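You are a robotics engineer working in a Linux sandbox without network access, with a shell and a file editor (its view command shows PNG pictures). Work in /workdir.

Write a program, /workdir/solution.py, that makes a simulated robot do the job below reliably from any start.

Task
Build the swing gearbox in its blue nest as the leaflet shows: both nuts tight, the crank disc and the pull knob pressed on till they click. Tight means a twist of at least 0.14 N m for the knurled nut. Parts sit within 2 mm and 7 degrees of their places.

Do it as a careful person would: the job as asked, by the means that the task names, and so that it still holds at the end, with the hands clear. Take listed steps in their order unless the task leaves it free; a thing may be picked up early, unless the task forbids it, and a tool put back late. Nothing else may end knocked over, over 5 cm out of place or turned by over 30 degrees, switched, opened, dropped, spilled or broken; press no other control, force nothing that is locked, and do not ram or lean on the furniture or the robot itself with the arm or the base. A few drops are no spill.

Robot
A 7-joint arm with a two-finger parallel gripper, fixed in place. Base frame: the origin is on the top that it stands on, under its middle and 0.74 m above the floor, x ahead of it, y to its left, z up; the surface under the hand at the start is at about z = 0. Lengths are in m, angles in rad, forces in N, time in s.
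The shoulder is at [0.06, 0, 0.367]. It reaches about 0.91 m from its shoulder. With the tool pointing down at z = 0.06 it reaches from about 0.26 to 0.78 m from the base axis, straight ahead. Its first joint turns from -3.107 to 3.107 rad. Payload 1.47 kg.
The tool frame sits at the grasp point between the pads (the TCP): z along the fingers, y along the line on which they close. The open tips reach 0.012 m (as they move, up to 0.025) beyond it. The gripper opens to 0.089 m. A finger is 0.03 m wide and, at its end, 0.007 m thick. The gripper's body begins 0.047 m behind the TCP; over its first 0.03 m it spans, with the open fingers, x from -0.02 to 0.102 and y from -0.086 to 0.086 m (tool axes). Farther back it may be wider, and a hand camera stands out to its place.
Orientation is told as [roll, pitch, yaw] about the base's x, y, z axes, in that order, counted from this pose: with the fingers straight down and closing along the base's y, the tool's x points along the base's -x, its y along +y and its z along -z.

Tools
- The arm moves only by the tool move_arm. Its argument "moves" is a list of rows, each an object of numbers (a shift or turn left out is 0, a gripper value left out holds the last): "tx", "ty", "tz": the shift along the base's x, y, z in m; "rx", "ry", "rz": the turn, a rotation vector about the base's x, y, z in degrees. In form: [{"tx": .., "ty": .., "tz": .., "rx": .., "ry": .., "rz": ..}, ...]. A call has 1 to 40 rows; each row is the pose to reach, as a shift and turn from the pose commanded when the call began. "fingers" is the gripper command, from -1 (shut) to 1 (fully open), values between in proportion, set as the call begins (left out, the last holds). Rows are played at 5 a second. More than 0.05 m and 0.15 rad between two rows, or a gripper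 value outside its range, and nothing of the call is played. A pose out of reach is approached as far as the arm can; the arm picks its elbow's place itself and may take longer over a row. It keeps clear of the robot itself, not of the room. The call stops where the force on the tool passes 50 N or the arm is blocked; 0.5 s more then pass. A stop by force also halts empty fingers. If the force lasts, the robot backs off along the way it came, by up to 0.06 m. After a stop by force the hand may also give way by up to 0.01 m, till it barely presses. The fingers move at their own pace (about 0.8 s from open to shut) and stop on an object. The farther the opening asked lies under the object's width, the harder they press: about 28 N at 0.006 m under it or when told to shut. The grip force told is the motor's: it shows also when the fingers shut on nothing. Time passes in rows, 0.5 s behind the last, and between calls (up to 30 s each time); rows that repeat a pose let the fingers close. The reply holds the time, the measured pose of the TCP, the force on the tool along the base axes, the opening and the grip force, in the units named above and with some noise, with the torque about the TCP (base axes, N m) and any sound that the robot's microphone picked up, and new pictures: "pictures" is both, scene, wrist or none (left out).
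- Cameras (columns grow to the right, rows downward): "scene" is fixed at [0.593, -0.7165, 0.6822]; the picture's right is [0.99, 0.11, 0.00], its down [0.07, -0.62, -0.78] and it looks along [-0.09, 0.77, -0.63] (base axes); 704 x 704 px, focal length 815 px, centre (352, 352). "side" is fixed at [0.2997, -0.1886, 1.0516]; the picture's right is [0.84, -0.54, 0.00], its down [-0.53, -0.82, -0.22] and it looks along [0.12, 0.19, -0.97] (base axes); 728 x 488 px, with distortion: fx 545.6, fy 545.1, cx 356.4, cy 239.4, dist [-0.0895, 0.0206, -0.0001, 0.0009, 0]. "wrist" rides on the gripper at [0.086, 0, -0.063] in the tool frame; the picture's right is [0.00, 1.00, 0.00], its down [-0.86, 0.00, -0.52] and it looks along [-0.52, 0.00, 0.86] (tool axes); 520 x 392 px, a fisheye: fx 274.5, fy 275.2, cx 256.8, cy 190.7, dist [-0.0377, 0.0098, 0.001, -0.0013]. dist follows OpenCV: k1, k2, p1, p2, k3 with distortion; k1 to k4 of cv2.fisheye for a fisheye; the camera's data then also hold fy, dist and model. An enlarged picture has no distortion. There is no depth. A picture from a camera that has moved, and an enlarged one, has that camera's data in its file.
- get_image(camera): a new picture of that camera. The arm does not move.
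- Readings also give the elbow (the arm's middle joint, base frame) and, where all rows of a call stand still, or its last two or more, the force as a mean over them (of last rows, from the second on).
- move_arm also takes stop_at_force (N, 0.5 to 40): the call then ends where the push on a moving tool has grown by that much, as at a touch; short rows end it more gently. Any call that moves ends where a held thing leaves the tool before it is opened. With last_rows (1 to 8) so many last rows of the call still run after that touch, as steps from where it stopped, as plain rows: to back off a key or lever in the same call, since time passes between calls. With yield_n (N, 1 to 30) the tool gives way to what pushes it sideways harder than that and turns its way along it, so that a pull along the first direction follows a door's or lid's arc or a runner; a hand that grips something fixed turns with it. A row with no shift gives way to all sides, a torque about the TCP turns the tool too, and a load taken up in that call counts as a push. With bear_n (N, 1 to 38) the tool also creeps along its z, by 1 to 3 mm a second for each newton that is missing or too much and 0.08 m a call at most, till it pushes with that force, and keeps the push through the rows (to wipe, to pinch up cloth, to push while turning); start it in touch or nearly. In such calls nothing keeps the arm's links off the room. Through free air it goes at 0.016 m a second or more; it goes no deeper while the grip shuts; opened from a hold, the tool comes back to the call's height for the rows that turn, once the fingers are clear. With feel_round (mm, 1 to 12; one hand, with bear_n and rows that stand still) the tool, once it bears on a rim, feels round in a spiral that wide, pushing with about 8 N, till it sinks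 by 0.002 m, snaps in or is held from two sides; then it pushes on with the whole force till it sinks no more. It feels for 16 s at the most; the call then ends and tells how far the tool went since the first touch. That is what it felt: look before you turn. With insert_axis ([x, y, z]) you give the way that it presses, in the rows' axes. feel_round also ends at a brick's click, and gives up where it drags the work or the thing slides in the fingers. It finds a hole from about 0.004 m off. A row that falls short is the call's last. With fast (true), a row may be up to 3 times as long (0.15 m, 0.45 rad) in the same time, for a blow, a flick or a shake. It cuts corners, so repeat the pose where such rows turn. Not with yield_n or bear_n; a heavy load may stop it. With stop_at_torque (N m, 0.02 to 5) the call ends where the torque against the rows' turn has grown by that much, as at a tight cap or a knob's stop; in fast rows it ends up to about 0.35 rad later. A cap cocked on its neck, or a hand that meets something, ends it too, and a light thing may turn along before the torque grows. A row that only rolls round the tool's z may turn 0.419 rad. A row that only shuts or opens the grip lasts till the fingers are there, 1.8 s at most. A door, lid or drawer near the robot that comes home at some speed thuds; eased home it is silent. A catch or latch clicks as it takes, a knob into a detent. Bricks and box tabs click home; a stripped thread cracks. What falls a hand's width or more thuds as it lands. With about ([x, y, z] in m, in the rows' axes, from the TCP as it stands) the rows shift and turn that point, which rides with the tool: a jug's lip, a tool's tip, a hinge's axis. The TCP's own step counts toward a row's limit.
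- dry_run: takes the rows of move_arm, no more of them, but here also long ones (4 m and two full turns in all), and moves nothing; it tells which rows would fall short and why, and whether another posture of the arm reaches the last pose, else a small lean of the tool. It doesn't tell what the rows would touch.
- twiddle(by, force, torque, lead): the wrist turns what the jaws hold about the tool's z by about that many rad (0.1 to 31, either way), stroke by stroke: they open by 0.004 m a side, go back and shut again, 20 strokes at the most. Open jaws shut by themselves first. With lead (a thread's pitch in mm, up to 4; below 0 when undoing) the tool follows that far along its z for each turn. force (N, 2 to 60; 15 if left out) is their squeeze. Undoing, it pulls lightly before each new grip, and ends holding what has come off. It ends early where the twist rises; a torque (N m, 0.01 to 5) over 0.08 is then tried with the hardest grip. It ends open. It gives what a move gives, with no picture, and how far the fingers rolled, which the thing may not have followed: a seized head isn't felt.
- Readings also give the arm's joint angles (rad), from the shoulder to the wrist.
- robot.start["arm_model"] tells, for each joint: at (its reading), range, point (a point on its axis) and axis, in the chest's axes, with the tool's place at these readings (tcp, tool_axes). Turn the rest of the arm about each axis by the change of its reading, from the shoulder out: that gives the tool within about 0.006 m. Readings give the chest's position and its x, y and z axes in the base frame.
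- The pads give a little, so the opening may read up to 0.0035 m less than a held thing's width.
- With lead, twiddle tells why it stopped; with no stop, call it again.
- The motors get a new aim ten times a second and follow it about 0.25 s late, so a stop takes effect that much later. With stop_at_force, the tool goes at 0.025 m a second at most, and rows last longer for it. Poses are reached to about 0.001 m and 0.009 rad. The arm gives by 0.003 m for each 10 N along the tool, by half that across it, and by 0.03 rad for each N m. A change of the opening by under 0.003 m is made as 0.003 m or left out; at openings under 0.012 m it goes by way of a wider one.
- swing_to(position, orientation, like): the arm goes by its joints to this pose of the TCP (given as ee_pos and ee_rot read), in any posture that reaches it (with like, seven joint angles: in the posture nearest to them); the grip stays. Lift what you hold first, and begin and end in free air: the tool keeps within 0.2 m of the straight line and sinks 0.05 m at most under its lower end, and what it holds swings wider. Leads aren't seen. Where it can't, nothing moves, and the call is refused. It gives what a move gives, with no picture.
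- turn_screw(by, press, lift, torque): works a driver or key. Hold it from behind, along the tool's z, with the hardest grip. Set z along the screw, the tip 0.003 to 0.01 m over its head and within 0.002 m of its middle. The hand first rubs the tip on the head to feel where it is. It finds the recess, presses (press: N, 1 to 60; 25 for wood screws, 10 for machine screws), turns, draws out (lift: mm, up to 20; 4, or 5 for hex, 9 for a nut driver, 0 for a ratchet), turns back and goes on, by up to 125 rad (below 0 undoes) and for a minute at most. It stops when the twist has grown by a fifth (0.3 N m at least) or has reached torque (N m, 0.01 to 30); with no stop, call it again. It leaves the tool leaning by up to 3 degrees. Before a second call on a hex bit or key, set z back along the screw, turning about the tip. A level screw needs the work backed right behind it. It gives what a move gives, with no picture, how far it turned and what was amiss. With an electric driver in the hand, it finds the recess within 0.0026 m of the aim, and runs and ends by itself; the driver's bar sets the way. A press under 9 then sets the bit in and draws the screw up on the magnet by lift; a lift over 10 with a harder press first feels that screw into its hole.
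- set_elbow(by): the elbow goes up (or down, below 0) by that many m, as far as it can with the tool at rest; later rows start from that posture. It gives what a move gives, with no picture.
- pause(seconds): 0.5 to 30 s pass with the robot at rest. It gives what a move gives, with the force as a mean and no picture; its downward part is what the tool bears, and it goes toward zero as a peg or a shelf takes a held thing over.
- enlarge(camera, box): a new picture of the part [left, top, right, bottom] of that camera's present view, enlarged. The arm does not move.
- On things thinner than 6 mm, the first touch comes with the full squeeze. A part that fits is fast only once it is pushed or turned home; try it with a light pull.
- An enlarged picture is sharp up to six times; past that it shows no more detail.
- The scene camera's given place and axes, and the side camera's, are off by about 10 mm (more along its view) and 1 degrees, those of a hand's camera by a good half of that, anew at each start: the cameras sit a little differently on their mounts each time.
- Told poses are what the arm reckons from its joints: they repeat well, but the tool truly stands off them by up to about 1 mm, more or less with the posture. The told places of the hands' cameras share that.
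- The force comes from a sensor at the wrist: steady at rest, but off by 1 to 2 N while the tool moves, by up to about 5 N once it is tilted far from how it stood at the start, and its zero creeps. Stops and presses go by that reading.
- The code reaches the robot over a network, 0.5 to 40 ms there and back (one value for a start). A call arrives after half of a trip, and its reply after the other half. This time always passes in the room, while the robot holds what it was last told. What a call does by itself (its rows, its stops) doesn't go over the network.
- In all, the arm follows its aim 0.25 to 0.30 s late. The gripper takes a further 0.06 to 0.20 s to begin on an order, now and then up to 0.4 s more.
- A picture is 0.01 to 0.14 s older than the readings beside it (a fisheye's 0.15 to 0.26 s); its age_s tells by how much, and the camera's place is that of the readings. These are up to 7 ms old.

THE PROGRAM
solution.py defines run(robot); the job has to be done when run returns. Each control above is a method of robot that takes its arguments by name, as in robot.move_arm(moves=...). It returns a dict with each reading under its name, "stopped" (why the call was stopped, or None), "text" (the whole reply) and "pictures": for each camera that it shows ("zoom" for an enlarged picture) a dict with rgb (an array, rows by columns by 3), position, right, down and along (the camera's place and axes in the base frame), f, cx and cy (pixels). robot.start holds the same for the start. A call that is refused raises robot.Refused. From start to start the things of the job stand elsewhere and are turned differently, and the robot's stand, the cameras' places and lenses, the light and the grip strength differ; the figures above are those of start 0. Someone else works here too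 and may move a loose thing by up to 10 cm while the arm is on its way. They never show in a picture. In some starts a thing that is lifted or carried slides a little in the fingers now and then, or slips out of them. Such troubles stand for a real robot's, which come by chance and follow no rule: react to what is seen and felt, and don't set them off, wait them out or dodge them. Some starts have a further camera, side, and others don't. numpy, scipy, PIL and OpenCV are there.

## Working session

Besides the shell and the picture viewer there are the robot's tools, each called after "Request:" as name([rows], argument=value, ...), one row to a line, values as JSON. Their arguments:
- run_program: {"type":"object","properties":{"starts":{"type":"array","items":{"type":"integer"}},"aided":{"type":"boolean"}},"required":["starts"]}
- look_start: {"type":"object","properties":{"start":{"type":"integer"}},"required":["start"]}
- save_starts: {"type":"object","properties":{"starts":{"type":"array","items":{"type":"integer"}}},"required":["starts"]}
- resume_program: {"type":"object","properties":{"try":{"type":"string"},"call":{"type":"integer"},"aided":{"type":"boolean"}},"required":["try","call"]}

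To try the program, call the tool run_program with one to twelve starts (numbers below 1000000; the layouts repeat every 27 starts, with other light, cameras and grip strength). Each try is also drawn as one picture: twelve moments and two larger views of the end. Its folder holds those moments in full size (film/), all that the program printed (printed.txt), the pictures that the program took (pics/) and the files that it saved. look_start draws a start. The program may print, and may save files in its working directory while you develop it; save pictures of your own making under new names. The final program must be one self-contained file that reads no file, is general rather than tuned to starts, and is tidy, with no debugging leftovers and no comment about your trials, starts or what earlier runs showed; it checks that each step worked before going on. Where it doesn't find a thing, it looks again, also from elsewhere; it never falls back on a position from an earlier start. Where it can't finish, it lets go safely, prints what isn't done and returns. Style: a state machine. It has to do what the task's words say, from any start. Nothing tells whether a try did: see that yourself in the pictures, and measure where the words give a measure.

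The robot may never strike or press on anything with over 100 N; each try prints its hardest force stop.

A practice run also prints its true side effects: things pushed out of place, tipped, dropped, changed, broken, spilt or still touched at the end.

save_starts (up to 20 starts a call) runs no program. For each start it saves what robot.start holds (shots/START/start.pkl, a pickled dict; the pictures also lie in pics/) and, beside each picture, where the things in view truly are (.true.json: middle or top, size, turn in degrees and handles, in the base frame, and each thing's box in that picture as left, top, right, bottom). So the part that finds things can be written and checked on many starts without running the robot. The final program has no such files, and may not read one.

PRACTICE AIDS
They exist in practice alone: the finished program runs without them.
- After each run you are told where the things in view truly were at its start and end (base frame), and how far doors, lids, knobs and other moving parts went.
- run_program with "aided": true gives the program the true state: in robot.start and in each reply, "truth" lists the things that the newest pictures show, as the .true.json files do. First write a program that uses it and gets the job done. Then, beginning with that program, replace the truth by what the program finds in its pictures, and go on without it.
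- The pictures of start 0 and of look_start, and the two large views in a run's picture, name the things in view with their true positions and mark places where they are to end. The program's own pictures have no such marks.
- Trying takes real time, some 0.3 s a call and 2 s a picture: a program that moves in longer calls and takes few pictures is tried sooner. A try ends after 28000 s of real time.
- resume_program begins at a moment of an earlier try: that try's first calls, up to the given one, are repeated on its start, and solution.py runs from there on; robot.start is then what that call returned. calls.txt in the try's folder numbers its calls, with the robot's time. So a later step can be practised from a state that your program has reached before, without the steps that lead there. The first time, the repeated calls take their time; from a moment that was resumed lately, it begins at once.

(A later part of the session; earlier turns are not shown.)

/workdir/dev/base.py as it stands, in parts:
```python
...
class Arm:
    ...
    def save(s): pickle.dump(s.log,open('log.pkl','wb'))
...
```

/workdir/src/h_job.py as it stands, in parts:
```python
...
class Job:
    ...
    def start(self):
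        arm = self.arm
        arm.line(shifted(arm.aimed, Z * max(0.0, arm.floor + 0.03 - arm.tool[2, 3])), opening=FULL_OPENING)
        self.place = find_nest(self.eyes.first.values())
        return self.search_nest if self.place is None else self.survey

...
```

Request:
run_program(starts=[466,473,474,475,476,477,478,479,496,519,521,524])

```text
start 466: the program ran to its end; ended at 665 s after 308 calls; force stops 0; side effects: none; picture: runs/056_start466/film.png
truly, at the start (base frame, m): crank gear middle [0.302, -0.116, 0.017], turned 162.0 degrees; idler gear middle [0.376, -0.007, 0.01], turned -20.0 degrees; worm gear middle [0.177, 0.165, 0.018], turned 92.0 degrees; steel worm middle [0.222, -0.315, 0.01], turned -1.0 degrees; gearbox cover middle [0.04, -0.527, 0.014], turned 156.0 degrees; knurled nut middle [0.327, -0.258, 0.006], turned 28.0 degrees; knurled nut middle [0.273, -0.422, 0.006], turned -36.0 degrees; crank disc middle [-0.024, -0.209, 0.009], turned -171.0 degrees; pull knob middle [0.123, -0.437, 0.01], turned -84.0 degrees; gearbox plate middle [0.202, -0.218, 0.028], turned -96.0 degrees
truly, at the end (base frame, m): crank gear middle [0.199, -0.244, 0.031], turned 111.0 degrees; idler gear middle [0.202, -0.218, 0.024], turned -80.0 degrees; steel worm middle [0.205, -0.173, 0.028], turned -95.0 degrees; gearbox cover middle [0.202, -0.218, 0.027], turned -95.0 degrees; knurled nut middle [0.181, -0.207, 0.045], turned 17.0 degrees; knurled nut middle [0.216, -0.267, 0.045], turned -2.0 degrees; crank disc middle [0.199, -0.244, 0.049], turned -93.0 degrees; pull knob middle [0.204, -0.192, 0.052], turned -14.0 degrees; gearbox plate middle [0.202, -0.218, 0.028], turned -95.0 degrees; gearbox leaflet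 middle [0.473, -0.284, 0.133], turned -93.0 degrees
approach: the white gear is no longer seen where it was
The gearbox is built.

start 473: the program ran to its end; ended at 748 s after 363 calls; force stops 0; side effects: none; picture: runs/056_start473/film.png
truly, at the start (base frame, m): crank gear middle [0.111, 0.349, 0.021], turned -122.0 degrees; idler gear middle [0.367, 0.361, 0.01], turned 24.0 degrees; worm gear middle [0.465, 0.364, 0.018], turned 38.0 degrees; steel worm middle [0.251, 0.347, 0.004], turned -87.0 degrees; gearbox cover middle [0.533, 0.159, 0.014], turned -60.0 degrees; knurled nut middle [0.613, 0.256, 0.006], turned -14.0 degrees; knurled nut middle [0.396, 0.057, 0.006], turned 146.0 degrees; crank disc middle [0.671, 0.002, 0.009], turned 115.0 degrees; pull knob middle [0.519, 0.303, 0.01], turned 34.0 degrees; gearbox plate middle [0.359, 0.237, 0.028], turned -5.0 degrees
truly, at the end (base frame, m): crank gear middle [0.385, 0.235, 0.031], turned -151.0 degrees; idler gear middle [0.359, 0.237, 0.024], turned -15.0 degrees; worm gear middle [0.334, 0.24, 0.032], turned 47.0 degrees; steel worm middle [0.315, 0.241, 0.028], turned 175.0 degrees; gearbox cover middle [0.359, 0.237, 0.027], turned -5.0 degrees; knurled nut middle [0.408, 0.252, 0.045], turned -43.0 degrees; knurled nut middle [0.349, 0.217, 0.045], turned 144.0 degrees; crank disc middle [0.385, 0.235, 0.049], turned -9.0 degrees; pull knob middle [0.334, 0.24, 0.052], turned 37.0 degrees; gearbox plate middle [0.359, 0.237, 0.028], turned -5.0 degrees; gearbox leaflet middle [0.351, 0.522, 0.133], turned -5.0 degrees
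carry: stopped on the way: the held thing left the tool; the commanded pose is now the measured one
check: the knurled nut does not sit in its place
carry: stopped on the way: the held thing left the tool; the commanded pose is now the measured one
The gearbox is built.

start 474: the program ran to its end; ended at 664 s after 286 calls; force stops 0; side effects: none; picture: runs/056_start474/film.png
truly, at the start (base frame, m): crank gear middle [0.021, 0.315, 0.017], turned 110.0 degrees; idler gear middle [0.164, 0.404, 0.01], turned -87.0 degrees; worm gear middle [0.257, 0.296, 0.018], turned -113.0 degrees; steel worm middle [0.298, 0.218, 0.004], turned 74.0 degrees; gearbox cover middle [0.386, 0.173, 0.014], turned -6.0 degrees; knurled nut middle [0.337, 0.28, 0.006], turned 34.0 degrees; knurled nut middle [0.43, -0.068, 0.006], turned 116.0 degrees; crank disc middle [0.319, 0.012, 0.009], turned -7.0 degrees; pull knob middle [0.487, -0.106, 0.01], turned -154.0 degrees; gearbox leaflet middle [0.479, 0.33, 0.133], turned -41.0 degrees; gearbox plate middle [0.264, 0.142, 0.028], turned -41.0 degrees
truly, at the end (base frame, m): crank gear middle [0.284, 0.125, 0.031], turned -11.0 degrees; idler gear middle [0.264, 0.142, 0.024], turned -118.0 degrees; worm gear middle [0.245, 0.159, 0.032], turned 151.0 degrees; steel worm middle [0.23, 0.171, 0.028], turned 140.0 degrees; gearbox cover middle [0.264, 0.142, 0.027], turned -41.0 degrees; knurled nut middle [0.243, 0.131, 0.045], turned 16.0 degrees; knurled nut middle [0.312, 0.125, 0.045], turned 165.0 degrees; crank disc middle [0.284, 0.125, 0.049], turned -41.0 degrees; pull knob middle [0.245, 0.159, 0.052], turned -153.0 degrees; gearbox plate middle [0.264, 0.142, 0.028], turned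 -41.0 degrees; gearbox leaflet middle [0.479, 0.33, 0.133], turned -41.0 degrees
The gearbox is built.

start 475: the program ran to its end; ended at 630 s after 278 calls; force stops 0; side effects: none; picture: runs/056_start475/film.png
truly, at the start (base frame, m): crank gear middle [0.246, 0.405, 0.017], turned -36.0 degrees; idler gear middle [0.168, 0.421, 0.01], turned 96.0 degrees; worm gear middle [0.067, 0.34, 0.024], turned 74.0 degrees; steel worm middle [0.336, 0.447, 0.004], turned -97.0 degrees; gearbox cover middle [0.658, 0.356, 0.014], turned -135.0 degrees; knurled nut middle [0.332, 0.4, 0.006], turned -91.0 degrees; knurled nut middle [0.367, 0.375, 0.006], turned 5.0 degrees; crank disc middle [0.37, 0.2, 0.009], turned -96.0 degrees; pull knob middle [0.472, 0.265, 0.01], turned 66.0 degrees; gearbox plate middle [0.334, 0.287, 0.028], turned -1.0 degrees
truly, at the end (base frame, m): crank gear middle [0.36, 0.287, 0.031], turned -46.0 degrees; idler gear middle [0.334, 0.287, 0.024], turned 38.0 degrees; worm gear middle [0.308, 0.288, 0.032], turned -6.0 degrees; steel worm middle [0.289, 0.288, 0.028], turned -1.0 degrees; gearbox cover middle [0.334, 0.287, 0.027], turned -1.0 degrees; knurled nut middle [0.382, 0.306, 0.045], turned -125.0 degrees; knurled nut middle [0.325, 0.266, 0.045], turned -19.0 degrees; crank disc middle [0.36, 0.287, 0.049], turned 0.0 degrees; pull knob middle [0.308, 0.288, 0.052], turned 66.0 degrees; gearbox plate middle [0.334, 0.287, 0.028], turned -1.0 degrees; gearbox leaflet middle [0.337, 0.566, 0.133], turned -1.0 degrees
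The gearbox is built.

start 476: the program ran to its end; ended at 671 s after 296 calls; force stops 0; side effects: none; picture: runs/056_start476/film.png
truly, at the start (base frame, m): crank gear middle [0.168, 0.782, 0.017], turned 25.0 degrees; idler gear middle [0.421, 0.536, 0.01], turned 180.0 degrees; worm gear middle [0.171, 0.389, 0.018], turned -167.0 degrees; steel worm middle [0.431, 0.632, 0.004], turned 60.0 degrees; gearbox cover middle [0.297, 0.093, 0.014], turned -158.0 degrees; knurled nut middle [0.394, 0.188, 0.006], turned -131.0 degrees; knurled nut middle [0.342, 0.301, 0.006], turned 113.0 degrees; crank disc middle [0.408, 0.36, 0.009], turned 145.0 degrees; pull knob middle [0.436, 0.269, 0.01], turned 18.0 degrees
truly, at the end (base frame, m): crank gear middle [0.296, 0.428, 0.031], turned -122.0 degrees; idler gear middle [0.296, 0.454, 0.024], turned -128.0 degrees; worm gear middle [0.296, 0.48, 0.032], turned 125.0 degrees; steel worm middle [0.295, 0.499, 0.028], turned 91.0 degrees; gearbox cover middle [0.296, 0.454, 0.027], turned -89.0 degrees; knurled nut middle [0.274, 0.463, 0.045], turned -141.0 degrees; knurled nut middle [0.315, 0.408, 0.045], turned 156.0 degrees; crank disc middle [0.296, 0.428, 0.049], turned -90.0 degrees; pull knob middle [0.296, 0.48, 0.052], turned 98.0 degrees; gearbox plate middle [0.296, 0.454, 0.028], turned -89.0 degrees; gearbox leaflet middle [0.581, 0.476, 0.133], turned -90.0 degrees
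carry: stopped on the way: the held thing left the tool; the commanded pose is now the measured one
The gearbox is built.

start 477: the program ran to its end; ended at 729 s after 316 calls; force stops 0; side effects: none; picture: runs/056_start477/film.png
truly, at the start (base frame, m): crank gear middle [0.435, 0.009, 0.017], turned -45.0 degrees; idler gear middle [0.312, 0.116, 0.01], turned 82.0 degrees; worm gear middle [0.177, 0.208, 0.024], turned 40.0 degrees; steel worm middle [0.396, -0.163, 0.004], turned -121.0 degrees; gearbox cover middle [0.573, -0.209, 0.014], turned 92.0 degrees; knurled nut middle [0.43, -0.102, 0.006], turned 66.0 degrees; knurled nut middle [0.264, -0.178, 0.006], turned 72.0 degrees; crank disc middle [0.411, -0.282, 0.009], turned 14.0 degrees; pull knob middle [0.402, 0.075, 0.01], turned 15.0 degrees; gearbox plate middle [0.309, 0.011, 0.028], turned -49.0 degrees
truly, at the end (base frame, m): crank gear middle [0.327, -0.008, 0.031], turned -34.0 degrees; idler gear middle [0.31, 0.011, 0.024], turned 42.0 degrees; worm gear middle [0.293, 0.031, 0.032], turned -36.0 degrees; steel worm middle [0.28, 0.045, 0.028], turned -49.0 degrees; gearbox cover middle [0.31, 0.011, 0.027], turned -49.0 degrees; knurled nut middle [0.355, -0.012, 0.045], turned 85.0 degrees; knurled nut middle [0.288, 0.004, 0.045], turned -8.0 degrees; crank disc middle [0.327, -0.008, 0.049], turned -47.0 degrees; pull knob middle [0.293, 0.031, 0.052], turned -15.0 degrees; gearbox plate middle [0.31, 0.011, 0.028], turned -49.0 degrees; gearbox leaflet middle [0.514, 0.196, 0.133], turned -52.0 degrees
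carry: stopped on the way: the held thing left the tool; the commanded pose is now the measured one
The gearbox is built.

start 478: the program ran to its end; ended at 670 s after 315 calls; force stops 0; side effects: none; picture: runs/056_start478/film.png
truly, at the start (base frame, m): crank gear middle [0.578, 0.544, 0.017], turned -159.0 degrees; idler gear middle [0.768, 0.386, 0.01], turned 160.0 degrees; worm gear middle [0.576, 0.255, 0.018], turned -150.0 degrees; steel worm middle [0.517, 0.238, 0.004], turned 49.0 degrees; gearbox cover middle [0.361, 0.12, 0.014], turned 130.0 degrees; knurled nut middle [0.456, 0.198, 0.006], turned 7.0 degrees; knurled nut middle [0.171, 0.21, 0.006], turned 135.0 degrees; crank disc middle [0.256, 0.155, 0.009], turned 34.0 degrees; pull knob middle [0.337, 0.305, 0.01], turned -28.0 degrees; gearbox plate middle [0.439, 0.286, 0.028], turned -131.0 degrees
truly, at the end (base frame, m): crank gear middle [0.421, 0.267, 0.031], turned -139.0 degrees; idler gear middle [0.439, 0.287, 0.024], turned -161.0 degrees; worm gear middle [0.456, 0.306, 0.032], turned -174.0 degrees; steel worm middle [0.468, 0.32, 0.028], turned 48.0 degrees; gearbox cover middle [0.439, 0.286, 0.027], turned -131.0 degrees; knurled nut middle [0.422, 0.239, 0.045], turned 12.0 degrees; knurled nut middle [0.429, 0.307, 0.045], turned 150.0 degrees; crank disc middle [0.421, 0.267, 0.049], turned -131.0 degrees; pull knob middle [0.456, 0.306, 0.052], turned -18.0 degrees; gearbox plate middle [0.439, 0.286, 0.028], turned -131.0 degrees; gearbox leaflet middle [0.648, 0.102, 0.133], turned -131.0 degrees
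The gearbox is built.

start 479: the program ran to its end; ended at 652 s after 315 calls; force stops 0; side effects: none; picture: runs/056_start479/film.png
truly, at the start (base frame, m): crank gear middle [0.504, -0.375, 0.017], turned -11.0 degrees; idler gear middle [0.745, -0.401, 0.01], turned 83.0 degrees; worm gear middle [0.774, -0.271, 0.018], turned -6.0 degrees; steel worm middle [0.239, -0.288, 0.004], turned -165.0 degrees; gearbox cover middle [0.335, -0.375, 0.014], turned 152.0 degrees; knurled nut middle [0.289, -0.189, 0.006], turned -113.0 degrees; knurled nut middle [0.208, -0.167, 0.006], turned -86.0 degrees; crank disc middle [0.192, -0.39, 0.009], turned 4.0 degrees; pull knob middle [0.146, -0.288, 0.01], turned -24.0 degrees; gearbox plate middle [0.418, -0.283, 0.028], turned 176.0 degrees
truly, at the end (base frame, m): crank gear middle [0.392, -0.282, 0.031], turned 22.0 degrees; idler gear middle [0.418, -0.283, 0.024], turned 9.0 degrees; worm gear middle [0.444, -0.285, 0.032], turned -32.0 degrees; steel worm middle [0.463, -0.286, 0.028], turned 176.0 degrees; gearbox cover middle [0.418, -0.284, 0.027], turned 177.0 degrees; knurled nut middle [0.428, -0.263, 0.045], turned -122.0 degrees; knurled nut middle [0.37, -0.3, 0.045], turned -51.0 degrees; crank disc middle [0.392, -0.282, 0.049], turned 178.0 degrees; pull knob middle [0.444, -0.285, 0.052], turned 10.0 degrees; gearbox plate middle [0.418, -0.284, 0.028], turned 177.0 degrees; gearbox leaflet middle [0.342, -0.563, 0.133], turned 175.0 degrees
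carry: the pull knob slipped out of the fingers
The gearbox is built.

start 496: the program ran to its end; ended at 705 s after 359 calls; force stops 0; side effects: none; picture: runs/056_start496/film.png
truly, at the start (base frame, m): crank gear middle [0.102, 0.35, 0.023], turned -130.0 degrees; idler gear middle [0.315, 0.22, 0.01], turned 50.0 degrees; worm gear middle [0.364, 0.175, 0.018], turned -94.0 degrees; steel worm middle [0.199, 0.376, 0.004], turned -155.0 degrees; gearbox cover middle [0.456, -0.141, 0.014], turned 80.0 degrees; knurled nut middle [0.386, 0.013, 0.006], turned 40.0 degrees; knurled nut middle [0.439, 0.056, 0.006], turned 104.0 degrees; crank disc middle [0.336, -0.007, 0.009], turned 154.0 degrees; pull knob middle [0.487, 0.038, 0.01], turned -10.0 degrees; gearbox leaflet middle [0.437, 0.337, 0.133], turned -39.0 degrees; gearbox plate middle [0.244, 0.136, 0.028], turned -41.0 degrees
truly, at the end (base frame, m): crank gear middle [0.264, 0.119, 0.031], turned -130.0 degrees; idler gear middle [0.244, 0.136, 0.024], turned -1.0 degrees; worm gear middle [0.225, 0.153, 0.032], turned -44.0 degrees; steel worm middle [0.211, 0.166, 0.028], turned -41.0 degrees; gearbox cover middle [0.244, 0.136, 0.027], turned -41.0 degrees; knurled nut middle [0.292, 0.12, 0.045], turned 64.0 degrees; knurled nut middle [0.223, 0.126, 0.045], turned -152.0 degrees; crank disc middle [0.264, 0.119, 0.049], turned -40.0 degrees; pull knob middle [0.225, 0.153, 0.052], turned 1.0 degrees; gearbox plate middle [0.244, 0.136, 0.028], turned -41.0 degrees; gearbox leaflet middle [0.437, 0.337, 0.133], turned -39.0 degrees
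The gearbox is built.

start 519: the program ran to its end; ended at 743 s after 376 calls; force stops 0; side effects: none; picture: runs/056_start519/film.png
truly, at the start (base frame, m): crank gear middle [0.242, 0.227, 0.017], turned -63.0 degrees; idler gear middle [0.132, 0.344, 0.01], turned 117.0 degrees; worm gear middle [0.221, 0.41, 0.018], turned -154.0 degrees; steel worm middle [0.369, -0.094, 0.004], turned 94.0 degrees; gearbox cover middle [0.43, -0.154, 0.014], turned 158.0 degrees; knurled nut middle [0.498, -0.094, 0.006], turned 132.0 degrees; knurled nut middle [0.318, -0.248, 0.006], turned -164.0 degrees; crank disc middle [0.399, -0.353, 0.009], turned 64.0 degrees; pull knob middle [0.391, -0.014, 0.01], turned -12.0 degrees; gearbox leaflet middle [0.476, 0.211, 0.133], turned -46.0 degrees; gearbox plate middle [0.267, 0.026, 0.028], turned -46.0 degrees
truly, at the end (base frame, m): crank gear middle [0.285, 0.008, 0.031], turned -150.0 degrees; idler gear middle [0.267, 0.027, 0.024], turned -22.0 degrees; worm gear middle [0.25, 0.046, 0.032], turned -154.0 degrees; steel worm middle [0.236, 0.059, 0.028], turned -46.0 degrees; gearbox cover middle [0.268, 0.027, 0.027], turned -46.0 degrees; knurled nut middle [0.246, 0.019, 0.045], turned 51.0 degrees; knurled nut middle [0.314, 0.006, 0.045], turned -155.0 degrees; crank disc middle [0.285, 0.008, 0.049], turned -44.0 degrees; pull knob middle [0.25, 0.046, 0.052], turned -42.0 degrees; gearbox plate middle [0.268, 0.027, 0.028], turned -46.0 degrees; gearbox leaflet middle [0.476, 0.211, 0.133], turned -46.0 degrees
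The gearbox is built.

start 521: the program ran to its end; ended at 516 s after 386 calls; force stops 0; side effects: none; picture: runs/056_start521/film.png
truly, at the start (base frame, m): crank gear middle [0.345, -0.054, 0.017], turned 98.0 degrees; idler gear middle [0.271, -0.323, 0.01], turned -135.0 degrees; worm gear middle [0.39, 0.102, 0.018], turned -179.0 degrees; steel worm middle [0.21, -0.316, 0.004], turned -152.0 degrees; gearbox cover middle [0.305, -0.45, 0.014], turned -170.0 degrees; knurled nut middle [0.053, -0.285, 0.006], turned -108.0 degrees; knurled nut middle [0.173, -0.469, 0.006], turned 171.0 degrees; crank disc middle [0.285, -0.066, 0.009], turned 39.0 degrees; pull knob middle [0.037, -0.333, 0.01], turned 142.0 degrees; gearbox plate middle [0.204, -0.142, 0.028], turned -94.0 degrees
truly, at the end (base frame, m): crank gear middle [0.219, -0.141, 0.039], turned 62.0 degrees; idler gear middle [0.223, -0.115, 0.032], turned -160.0 degrees; worm gear middle [0.227, -0.09, 0.04], turned -68.0 degrees; steel worm middle [0.23, -0.071, 0.036], turned 79.0 degrees; gearbox cover middle [0.19, -0.322, 0.014], turned -140.0 degrees; knurled nut middle [0.053, -0.285, 0.006], turned -108.0 degrees; knurled nut middle [0.173, -0.469, 0.006], turned 171.0 degrees; crank disc middle [0.285, -0.066, 0.009], turned 39.0 degrees; pull knob middle [0.037, -0.333, 0.01], turned 142.0 degrees; gearbox plate middle [0.223, -0.116, 0.036], turned -99.0 degrees; gearbox leaflet middle [0.49, -0.147, 0.133], turned -94.0 degrees
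insert: the cover met something above its place
insert: the cover met something above its place
insert: the cover met something above its place
insert: the cover met something above its place
insert: the cover met something above its place
insert: the cover met something above its place
insert: the cover met something above its place
insert: the cover met something above its place
insert: the cover met something above its place
insert: the cover met something above its place
insert: the cover met something above its place
insert: the cover met something above its place
insert: the cover met something above its place
insert: the cover met something above its place
Not done: cover, knurled nut, knurled nut, pull knob, crank disc

start 524: the program ran to its end; ended at 1340 s after 744 calls; force stops 0; side effects: none; picture: runs/056_start524/film.png
truly, at the start (base frame, m): crank gear middle [0.356, -0.019, 0.017], turned 80.0 degrees; idler gear middle [0.323, -0.244, 0.01], turned 59.0 degrees; worm gear middle [0.232, 0.167, 0.018], turned 168.0 degrees; steel worm middle [0.15, -0.177, 0.004], turned 110.0 degrees; gearbox cover middle [0.274, -0.516, 0.014], turned -125.0 degrees; knurled nut middle [0.21, -0.412, 0.006], turned 138.0 degrees; knurled nut middle [0.031, -0.229, 0.006], turned 3.0 degrees; crank disc middle [0.138, -0.291, 0.009], turned -65.0 degrees; pull knob middle [0.082, -0.388, 0.01], turned -46.0 degrees; gearbox leaflet middle [0.488, -0.153, 0.133], turned -96.0 degrees; gearbox plate middle [0.219, -0.164, 0.028], turned -97.0 degrees
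truly, at the end (base frame, m): crank gear middle [0.216, -0.19, 0.031], turned -10.0 degrees; idler gear middle [0.219, -0.165, 0.024], turned 9.0 degrees; worm gear middle [0.222, -0.139, 0.032], turned 139.0 degrees; steel worm middle [0.224, -0.12, 0.028], turned 83.0 degrees; gearbox cover middle [0.219, -0.165, 0.027], turned -97.0 degrees; knurled nut middle [0.232, -0.213, 0.045], turned 129.0 degrees; knurled nut middle [0.199, -0.153, 0.045], turned 63.0 degrees; crank disc middle [0.216, -0.19, 0.049], turned -97.0 degrees; pull knob middle [0.222, -0.139, 0.052], turned 34.0 degrees; gearbox plate middle [0.219, -0.165, 0.028], turned -97.0 degrees; gearbox leaflet middle [0.488, -0.153, 0.133], turned -96.0 degrees
grasp: the fingers did not get down round the steel worm
grasp: the fingers did not get down round the steel worm
grasp: the fingers did not get down round the steel worm
grasp: the fingers did not get down round the steel worm
grasp: the fingers did not get down round the steel worm
grasp: the fingers did not get down round the steel worm
grasp: the fingers did not get down round the steel worm
grasp: the fingers did not get down round the steel worm
grasp: the fingers did not get down round the steel worm
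grasp: the fingers did not get down round the steel worm
grasp: the fingers did not get down round the steel worm
grasp: the fingers did not get down round the steel worm
grasp: the fingers did not get down round the steel worm
grasp: the fingers did not get down round the steel worm
grasp: the fingers did not get down round the steel worm
grasp: the fingers did not get down round the steel worm
grasp: the fingers did not get down round the steel worm
grasp: the fingers did not get down round the steel worm
grasp: the fingers did not get down round the steel worm
The gearbox is built.
```

View /workdir/runs/056_start521/film.png

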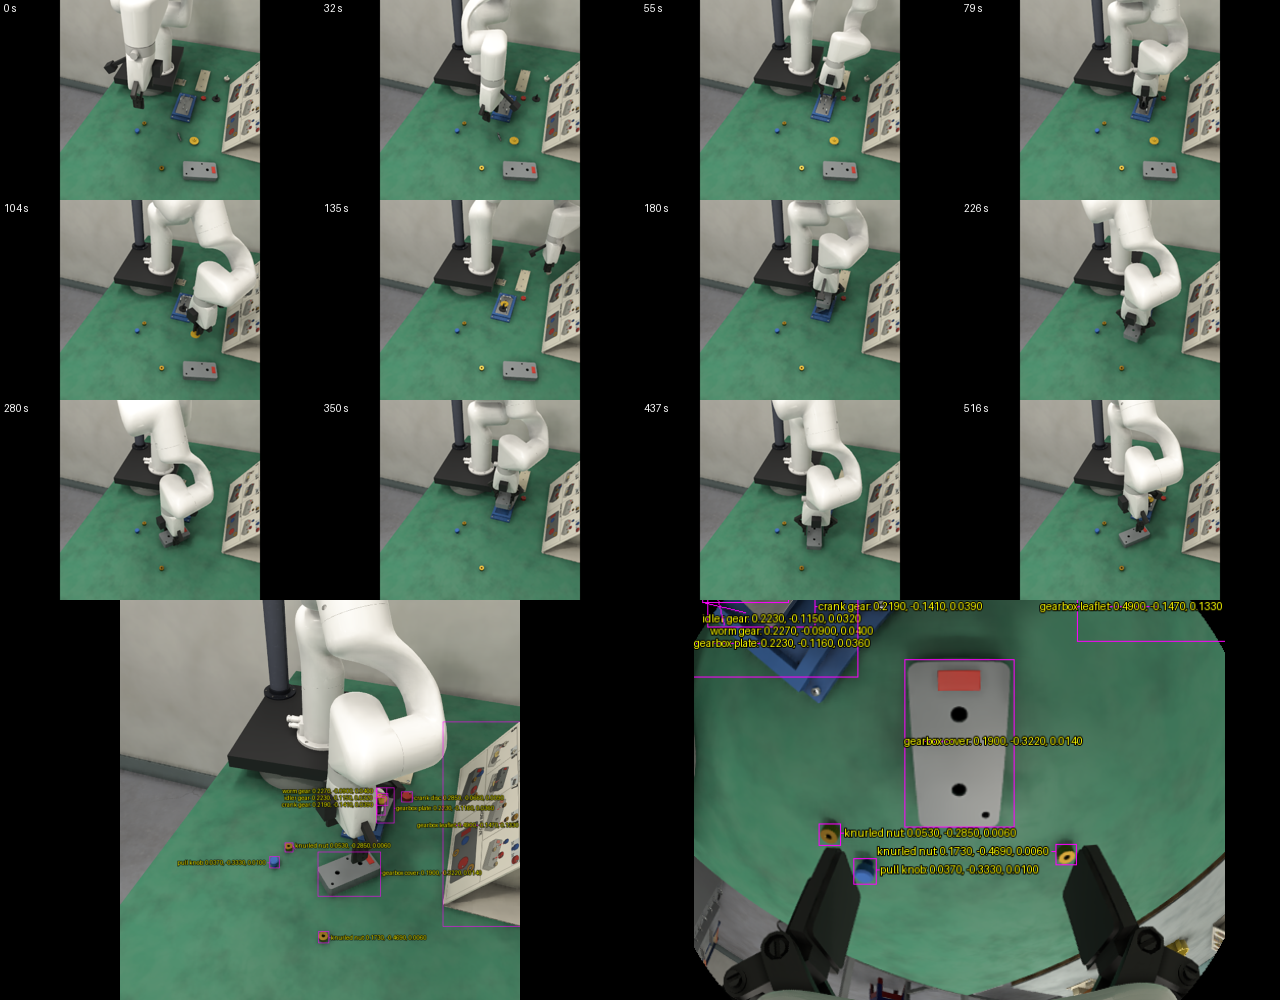

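```bash
cd /workdir && cp solution.py dev/good_056.py.txt; awk '{d=$2-p; p=$2; printf "%s:%s%.1f ", $1, substr($4,1,2), d} END {print ""}' runs/056_start521/calls.txt | cut -c1-2200 | fold -w 220; ls runs/056_start521/pics | grep png | tr '\n' ' ' | cut -c1-900
```

```text
1:mo1.3 2:sw2.1 3:pa1.1 4:ge0.0 5:en0.0 6:mo0.9 7:sw2.7 8:sw2.9 9:pa1.0 10:ge0.1 11:en0.0 12:sw2.7 13:pa1.1 14:en0.0 15:sw4.6 16:pa1.0 17:en0.1 18:mo9.9 19:sw1.6 20:pa1.1 21:en0.0 22:mo0.9 23:mo2.4 24:mo1.2 25:mo2.4 26:s
w1.7 27:sw1.5 28:sw1.6 29:sw1.6 30:sw1.6 31:pa1.0 32:en0.0 33:en0.2 34:mo0.9 35:mo1.6 36:mo2.0 37:mo1.0 38:mo1.2 39:pa1.0 40:en0.0 41:sw1.9 42:pa1.0 43:en0.1 44:mo2.4 45:sw1.2 46:pa1.0 47:en0.0 48:mo1.1 49:mo2.1 50:mo1.7
 51:mo2.3 52:sw1.3 53:sw1.1 54:pa1.0 55:en0.1 56:en0.1 57:mo0.9 58:mo1.6 59:mo1.4 60:mo2.7 61:mo1.2 62:mo1.3 63:pa1.0 64:en0.0 65:sw2.1 66:pa1.0 67:en0.0 68:sw1.9 69:pa1.0 70:en0.0 71:mo6.0 72:mo1.9 73:mo1.7 74:mo2.4 75:
sw1.5 76:pa1.0 77:en0.1 78:en0.1 79:mo0.9 80:mo1.6 81:mo2.7 82:mo1.2 83:mo1.2 84:pa1.0 85:en0.0 86:sw2.8 87:pa1.0 88:en0.0 89:sw6.7 90:pa1.1 91:en0.0 92:mo1.8 93:mo1.8 94:mo1.2 95:mo2.3 96:sw4.4 97:pa1.0 98:en0.0 99:en0.
2 100:mo0.9 101:mo1.6 102:mo1.4 103:mo2.4 104:mo0.9 105:mo1.0 106:pa1.0 107:en0.1 108:sw2.8 109:pa1.0 110:en0.0 111:mo4.7 112:sw2.4 113:pa1.0 114:en0.0 115:mo1.1 116:mo2.2 117:mo1.2 118:mo2.3 119:sw2.3 120:pa1.0 121:en0.
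0 122:en0.2 123:mo1.0 124:mo0.9 125:mo0.9 126:sw0.8 127:pa1.0 128:en0.0 129:en0.2 130:mo1.0 131:mo0.9 132:mo0.9 133:sw0.9 134:pa1.0 135:en0.0 136:en0.1 137:mo1.0 138:mo1.0 139:mo0.9 140:mo0.8 141:pa1.0 142:en0.0 143:sw1.
3 144:sw1.1 145:mo2.1 146:mo1.0 147:mo1.0 148:mo1.0 149:mo1.5 150:mo1.0 151:sw2.4 152:pa1.0 153:en0.0 154:sw2.2 155:pa1.0 156:en0.0 157:sw4.2 158:pa1.1 159:en0.0 160:sw6.7 161:pa1.0 162:en0.0 163:mo4.6 164:mo2.1 165:mo1.
7 166:mo2.4 167:sw1.9 168:sw1.0 169:pa1.1 170:en0.0 171:en0.1 172:mo1.8 173:mo1.5 174:mo1.0 175:mo1.3 176:sw0.9 177:pa1.0 178:en0.1 179:en0.1 180:mo1.0 181:mo1.5 182:mo1.1 183:mo1.2 184:pa1.0 185:en0.1 186:mo0.9 187:sw1.
1 188:sw1.0 189:mo2.2 190:mo1.6 191:mo1.0 192:mo1.2 193:sw3.5 194:pa1.1 195:en0.0 196:sw2.2 197:pa1.0 198:en0.0 199:sw4.1 200:pa1.1 201:en0.0 202:sw6.7 203:pa1.1 204:en0.0 205:mo4.4 206:mo2.2 207:mo1.9 208:mo2.3 209:sw1.
2 210:sw1.8 211:pa1.0 212:en0.1 213:en0.1 214:mo1.0 215:mo0.9 216:mo1.0 217:sw1.6 218:pa1.0 219:en0.0 220:en0.2 221:mo1.0 222:mo0.9 223:mo1.0 224:pa1.0 225:en0.0 226:sw1.3 227:sw1.1 228:mo2.2 229:mo1.4 230:mo1.0 231:mo1.
000_scene.png 000_side.png 000_wrist.png 004_wrist.png 005_zoom.png 012_wrist.png 013_zoom.png 016_zoom.png 020_zoom.png 025_zoom.png 039_zoom.png 040_zoom.png 048_zoom.png 052_zoom.png 057_zoom.png 066_zoom.png 067_zoom.png 077_zoom.png 081_zoom.png 084_zoom.png 093_zoom.png 094_zoom.png 102_zoom.png 106_zoom.png 110_zoom.png 118_zoom.png 119_zoom.png 128_zoom.png 132_zoom.png 137_zoom.png 145_zoom.png 146_zoom.png 152_zoom.png 153_zoom.png 160_zoom.png 161_zoom.png 167_zoom.png 179_zoom.png 183_zoom.png 186_zoom.png 190_zoom.png 199_zoom.png 200_zoom.png 207_zoom.png 208_zoom.png 215_zoom.png 226_zoom.png 229_zoom.png 233_zoom.png 236_zoom.png 245_zoom.png 246_zoom.png 252_zoom.png 253_zoom.png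 259_zoom.png 268_zoom.png 272_zoom.png 275_zoom.png 278_zoom.png 287_zoom.png 288_zoom.png 294_zoom.png 295_zoom.png 301_zoom.png 310_zoom.png 313_zoom.png 317_zoom.png 320_zoom.png 329_zoom.png
```

```bash
cd /workdir && cat > /tmp/mont.py <<'E'
import sys
from PIL import Image, ImageDraw
d, out, n, size = sys.argv[1], sys.argv[2], int(sys.argv[3]), int(sys.argv[4])
ims = []
for k in sys.argv[5:]:
    import glob
    f = glob.glob(f'{d}/pics/{int(k):03d}_*.png')[0]
    im = Image.open(f).convert('RGB'); im.thumbnail((size, size)); ImageDraw.Draw(im).text((4, 4), k, fill='yellow'); ims.append(im)
W = Image.new('RGB', (n * size, -(-len(ims) // n) * size))
for i, im in enumerate(ims): W.paste(im, (i % n * size, i // n * size))
W.save(out)
E
python /tmp/mont.py runs/056_start521 /tmp/m521.png 3 440 128 145 146 153 161 200 208 246 253
```

```text
(no output)
```

View /tmp/m521.png

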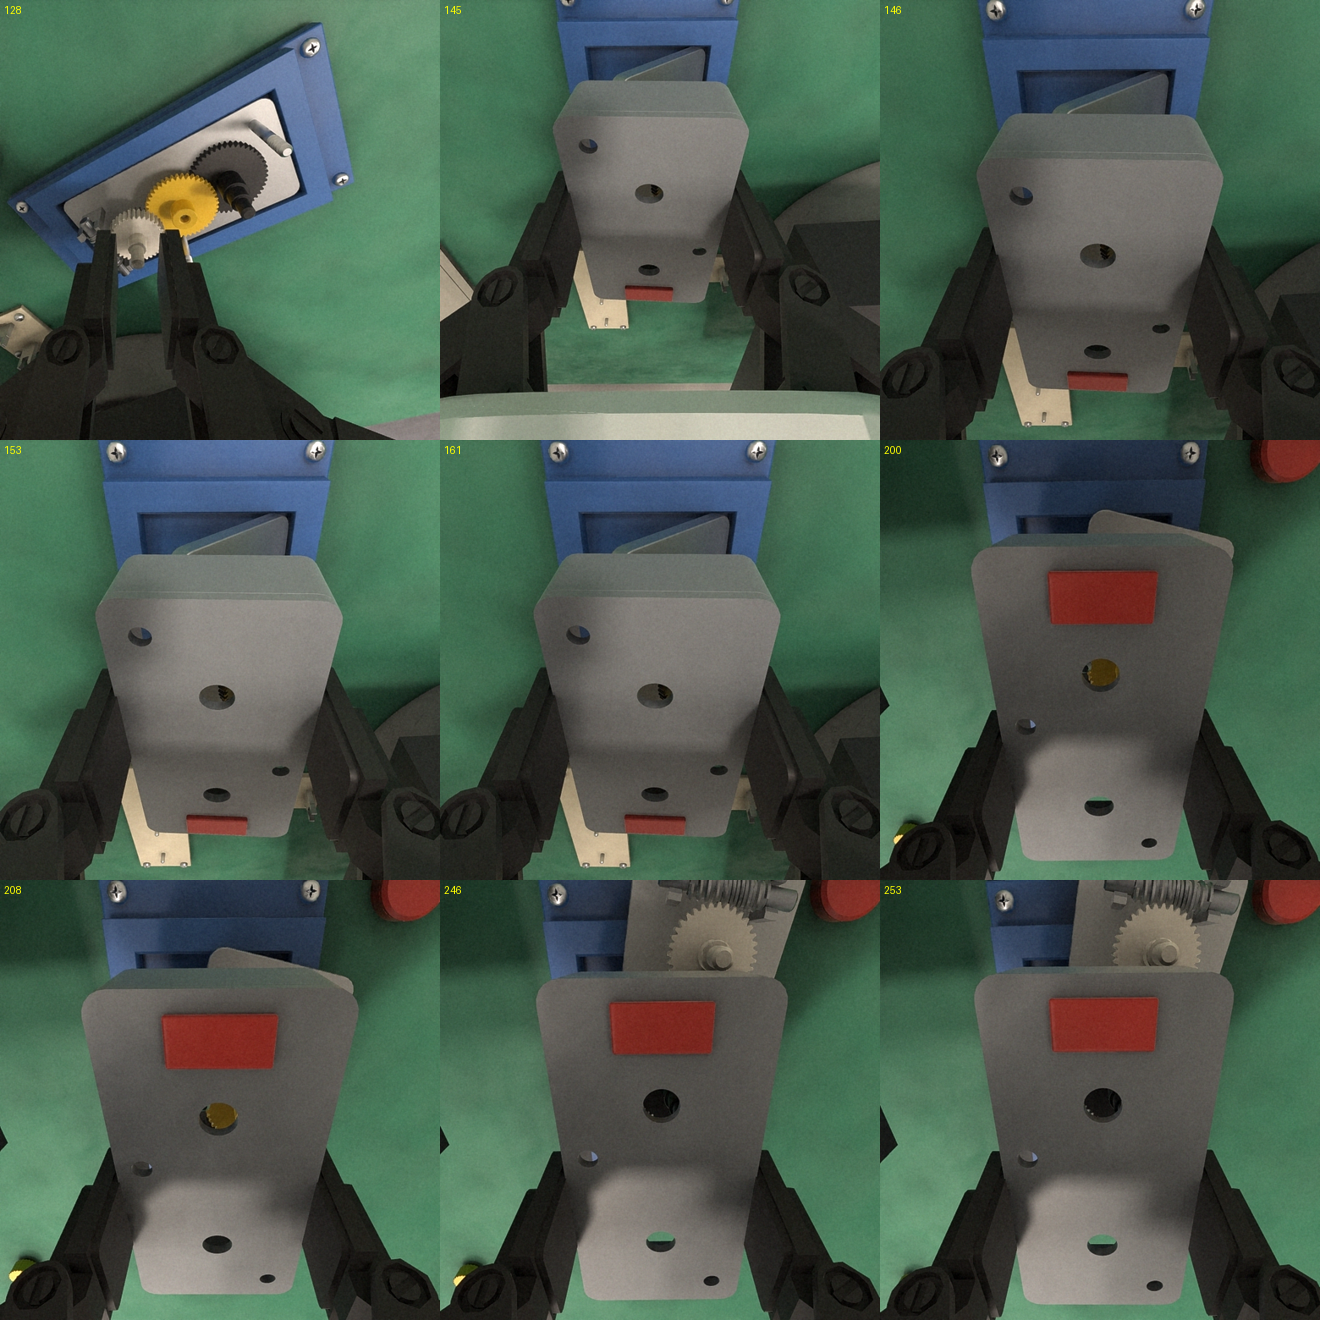

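```bash
cd /workdir && cat > solution.py <<'E'
def run(robot):
    print([l for l in robot.start['text'].split('\n') if l.split(':')[0] in ('ee_pos', 'ee_rot', 'joint angles', 'heard', 'opening')])
    raise SystemExit('probe only')
E
cp solution.py dev/probe.py.txt; python /tmp/mont.py runs/056_start521 /tmp/m521.png 3 400 132 137
```

```text
(no output)
```

Request:
resume_program(try="056_start521", call=108)

```text
start 521: the program crashed; ended at 152 s after 0 calls; force stops 0; side effects: none; picture: runs/057_start521/film.png
truly, at the start (base frame, m): crank gear middle [0.345, -0.054, 0.017], turned 98.0 degrees; idler gear middle [0.271, -0.323, 0.01], turned -135.0 degrees; worm gear middle [0.39, 0.102, 0.018], turned -179.0 degrees; steel worm middle [0.21, -0.316, 0.004], turned -152.0 degrees; gearbox cover middle [0.305, -0.45, 0.014], turned -170.0 degrees; knurled nut middle [0.053, -0.285, 0.006], turned -108.0 degrees; knurled nut middle [0.173, -0.469, 0.006], turned 171.0 degrees; crank disc middle [0.285, -0.066, 0.009], turned 39.0 degrees; pull knob middle [0.037, -0.333, 0.01], turned 142.0 degrees; gearbox plate middle [0.204, -0.142, 0.028], turned -94.0 degrees
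truly, at the end (base frame, m): crank gear middle [0.202, -0.168, 0.031], turned 67.0 degrees; idler gear middle [0.204, -0.143, 0.024], turned -155.0 degrees; worm gear middle [0.205, -0.116, 0.032], turned -49.0 degrees; steel worm middle [0.207, -0.098, 0.028], turned -94.0 degrees; gearbox cover middle [0.305, -0.45, 0.014], turned -170.0 degrees; knurled nut middle [0.053, -0.285, 0.006], turned -108.0 degrees; knurled nut middle [0.173, -0.469, 0.006], turned 171.0 degrees; crank disc middle [0.285, -0.066, 0.009], turned 39.0 degrees; pull knob middle [0.037, -0.333, 0.01], turned 142.0 degrees; gearbox plate middle [0.204, -0.142, 0.028], turned -94.0 degrees; gearbox leaflet middle [0.49, -0.147, 0.133], turned -94.0 degrees
['ee_pos: [0.2937, -0.3819, 0.1397]', 'ee_rot: [0.0, 0.0, 1.745]', 'opening: 0.0167', 'joint angles: [-1.288, 0.695, 0.405, 1.679, 2.796, -0.84, -2.48]']
probe only
```

Request:
resume_program(try="056_start521", call=118)

```text
start 521: the program crashed; ended at 168 s after 0 calls; force stops 0; side effects: gb lid is still touched; picture: runs/058_start521/film.png
truly, at the start (base frame, m): crank gear middle [0.345, -0.054, 0.017], turned 98.0 degrees; idler gear middle [0.271, -0.323, 0.01], turned -135.0 degrees; worm gear middle [0.39, 0.102, 0.018], turned -179.0 degrees; steel worm middle [0.21, -0.316, 0.004], turned -152.0 degrees; gearbox cover middle [0.305, -0.45, 0.014], turned -170.0 degrees; knurled nut middle [0.053, -0.285, 0.006], turned -108.0 degrees; knurled nut middle [0.173, -0.469, 0.006], turned 171.0 degrees; crank disc middle [0.285, -0.066, 0.009], turned 39.0 degrees; pull knob middle [0.037, -0.333, 0.01], turned 142.0 degrees; gearbox plate middle [0.204, -0.142, 0.028], turned -94.0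 degrees
truly, at the end (base frame, m): crank gear middle [0.202, -0.168, 0.031], turned 67.0 degrees; idler gear middle [0.204, -0.143, 0.024], turned -155.0 degrees; worm gear middle [0.205, -0.116, 0.032], turned -49.0 degrees; steel worm middle [0.207, -0.098, 0.028], turned -94.0 degrees; gearbox cover middle [0.305, -0.45, 0.059], turned -170.0 degrees; knurled nut middle [0.053, -0.285, 0.006], turned -108.0 degrees; knurled nut middle [0.173, -0.469, 0.006], turned 171.0 degrees; crank disc middle [0.285, -0.066, 0.009], turned 39.0 degrees; pull knob middle [0.037, -0.333, 0.01], turned 142.0 degrees; gearbox plate middle [0.204, -0.142, 0.028], turned -94.0 degrees; gearbox leaflet middle [0.49, -0.147, 0.133], turned -94.0 degrees
['ee_pos: [0.2941, -0.4517, 0.0757]', 'ee_rot: [0.0, -0.054, 0.176]', 'opening: 0.058', 'joint angles: [-1.396, 1.028, 0.518, 1.34, 2.634, -0.89, -0.955]']
probe only
```

Request:
resume_program(try="056_start521", call=119)

```text
start 521: the program crashed; ended at 170 s after 0 calls; force stops 0; side effects: gb lid is still touched; picture: runs/059_start521/film.png
truly, at the start (base frame, m): crank gear middle [0.345, -0.054, 0.017], turned 98.0 degrees; idler gear middle [0.271, -0.323, 0.01], turned -135.0 degrees; worm gear middle [0.39, 0.102, 0.018], turned -179.0 degrees; steel worm middle [0.21, -0.316, 0.004], turned -152.0 degrees; gearbox cover middle [0.305, -0.45, 0.014], turned -170.0 degrees; knurled nut middle [0.053, -0.285, 0.006], turned -108.0 degrees; knurled nut middle [0.173, -0.469, 0.006], turned 171.0 degrees; crank disc middle [0.285, -0.066, 0.009], turned 39.0 degrees; pull knob middle [0.037, -0.333, 0.01], turned 142.0 degrees; gearbox plate middle [0.204, -0.142, 0.028],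 turned -94.0 degrees
truly, at the end (base frame, m): crank gear middle [0.202, -0.168, 0.031], turned 67.0 degrees; idler gear middle [0.204, -0.143, 0.024], turned -155.0 degrees; worm gear middle [0.205, -0.116, 0.032], turned -49.0 degrees; steel worm middle [0.207, -0.098, 0.028], turned -94.0 degrees; gearbox cover middle [0.204, -0.142, 0.068], turned -95.0 degrees; knurled nut middle [0.053, -0.285, 0.006], turned -108.0 degrees; knurled nut middle [0.173, -0.469, 0.006], turned 171.0 degrees; crank disc middle [0.285, -0.066, 0.009], turned 39.0 degrees; pull knob middle [0.037, -0.333, 0.01], turned 142.0 degrees; gearbox plate middle [0.204, -0.142, 0.028], turned -94.0 degrees; gearbox leaflet middle [0.49, -0.147, 0.133], turned -94.0 degrees
['ee_pos: [0.203, -0.153, 0.0846]', 'ee_rot: [-0.002, -0.054, 1.49]', 'opening: 0.058', 'joint angles: [-1.319, 0.29, 0.562, 2.621, 2.789, -0.325, -1.927]']
probe only
```

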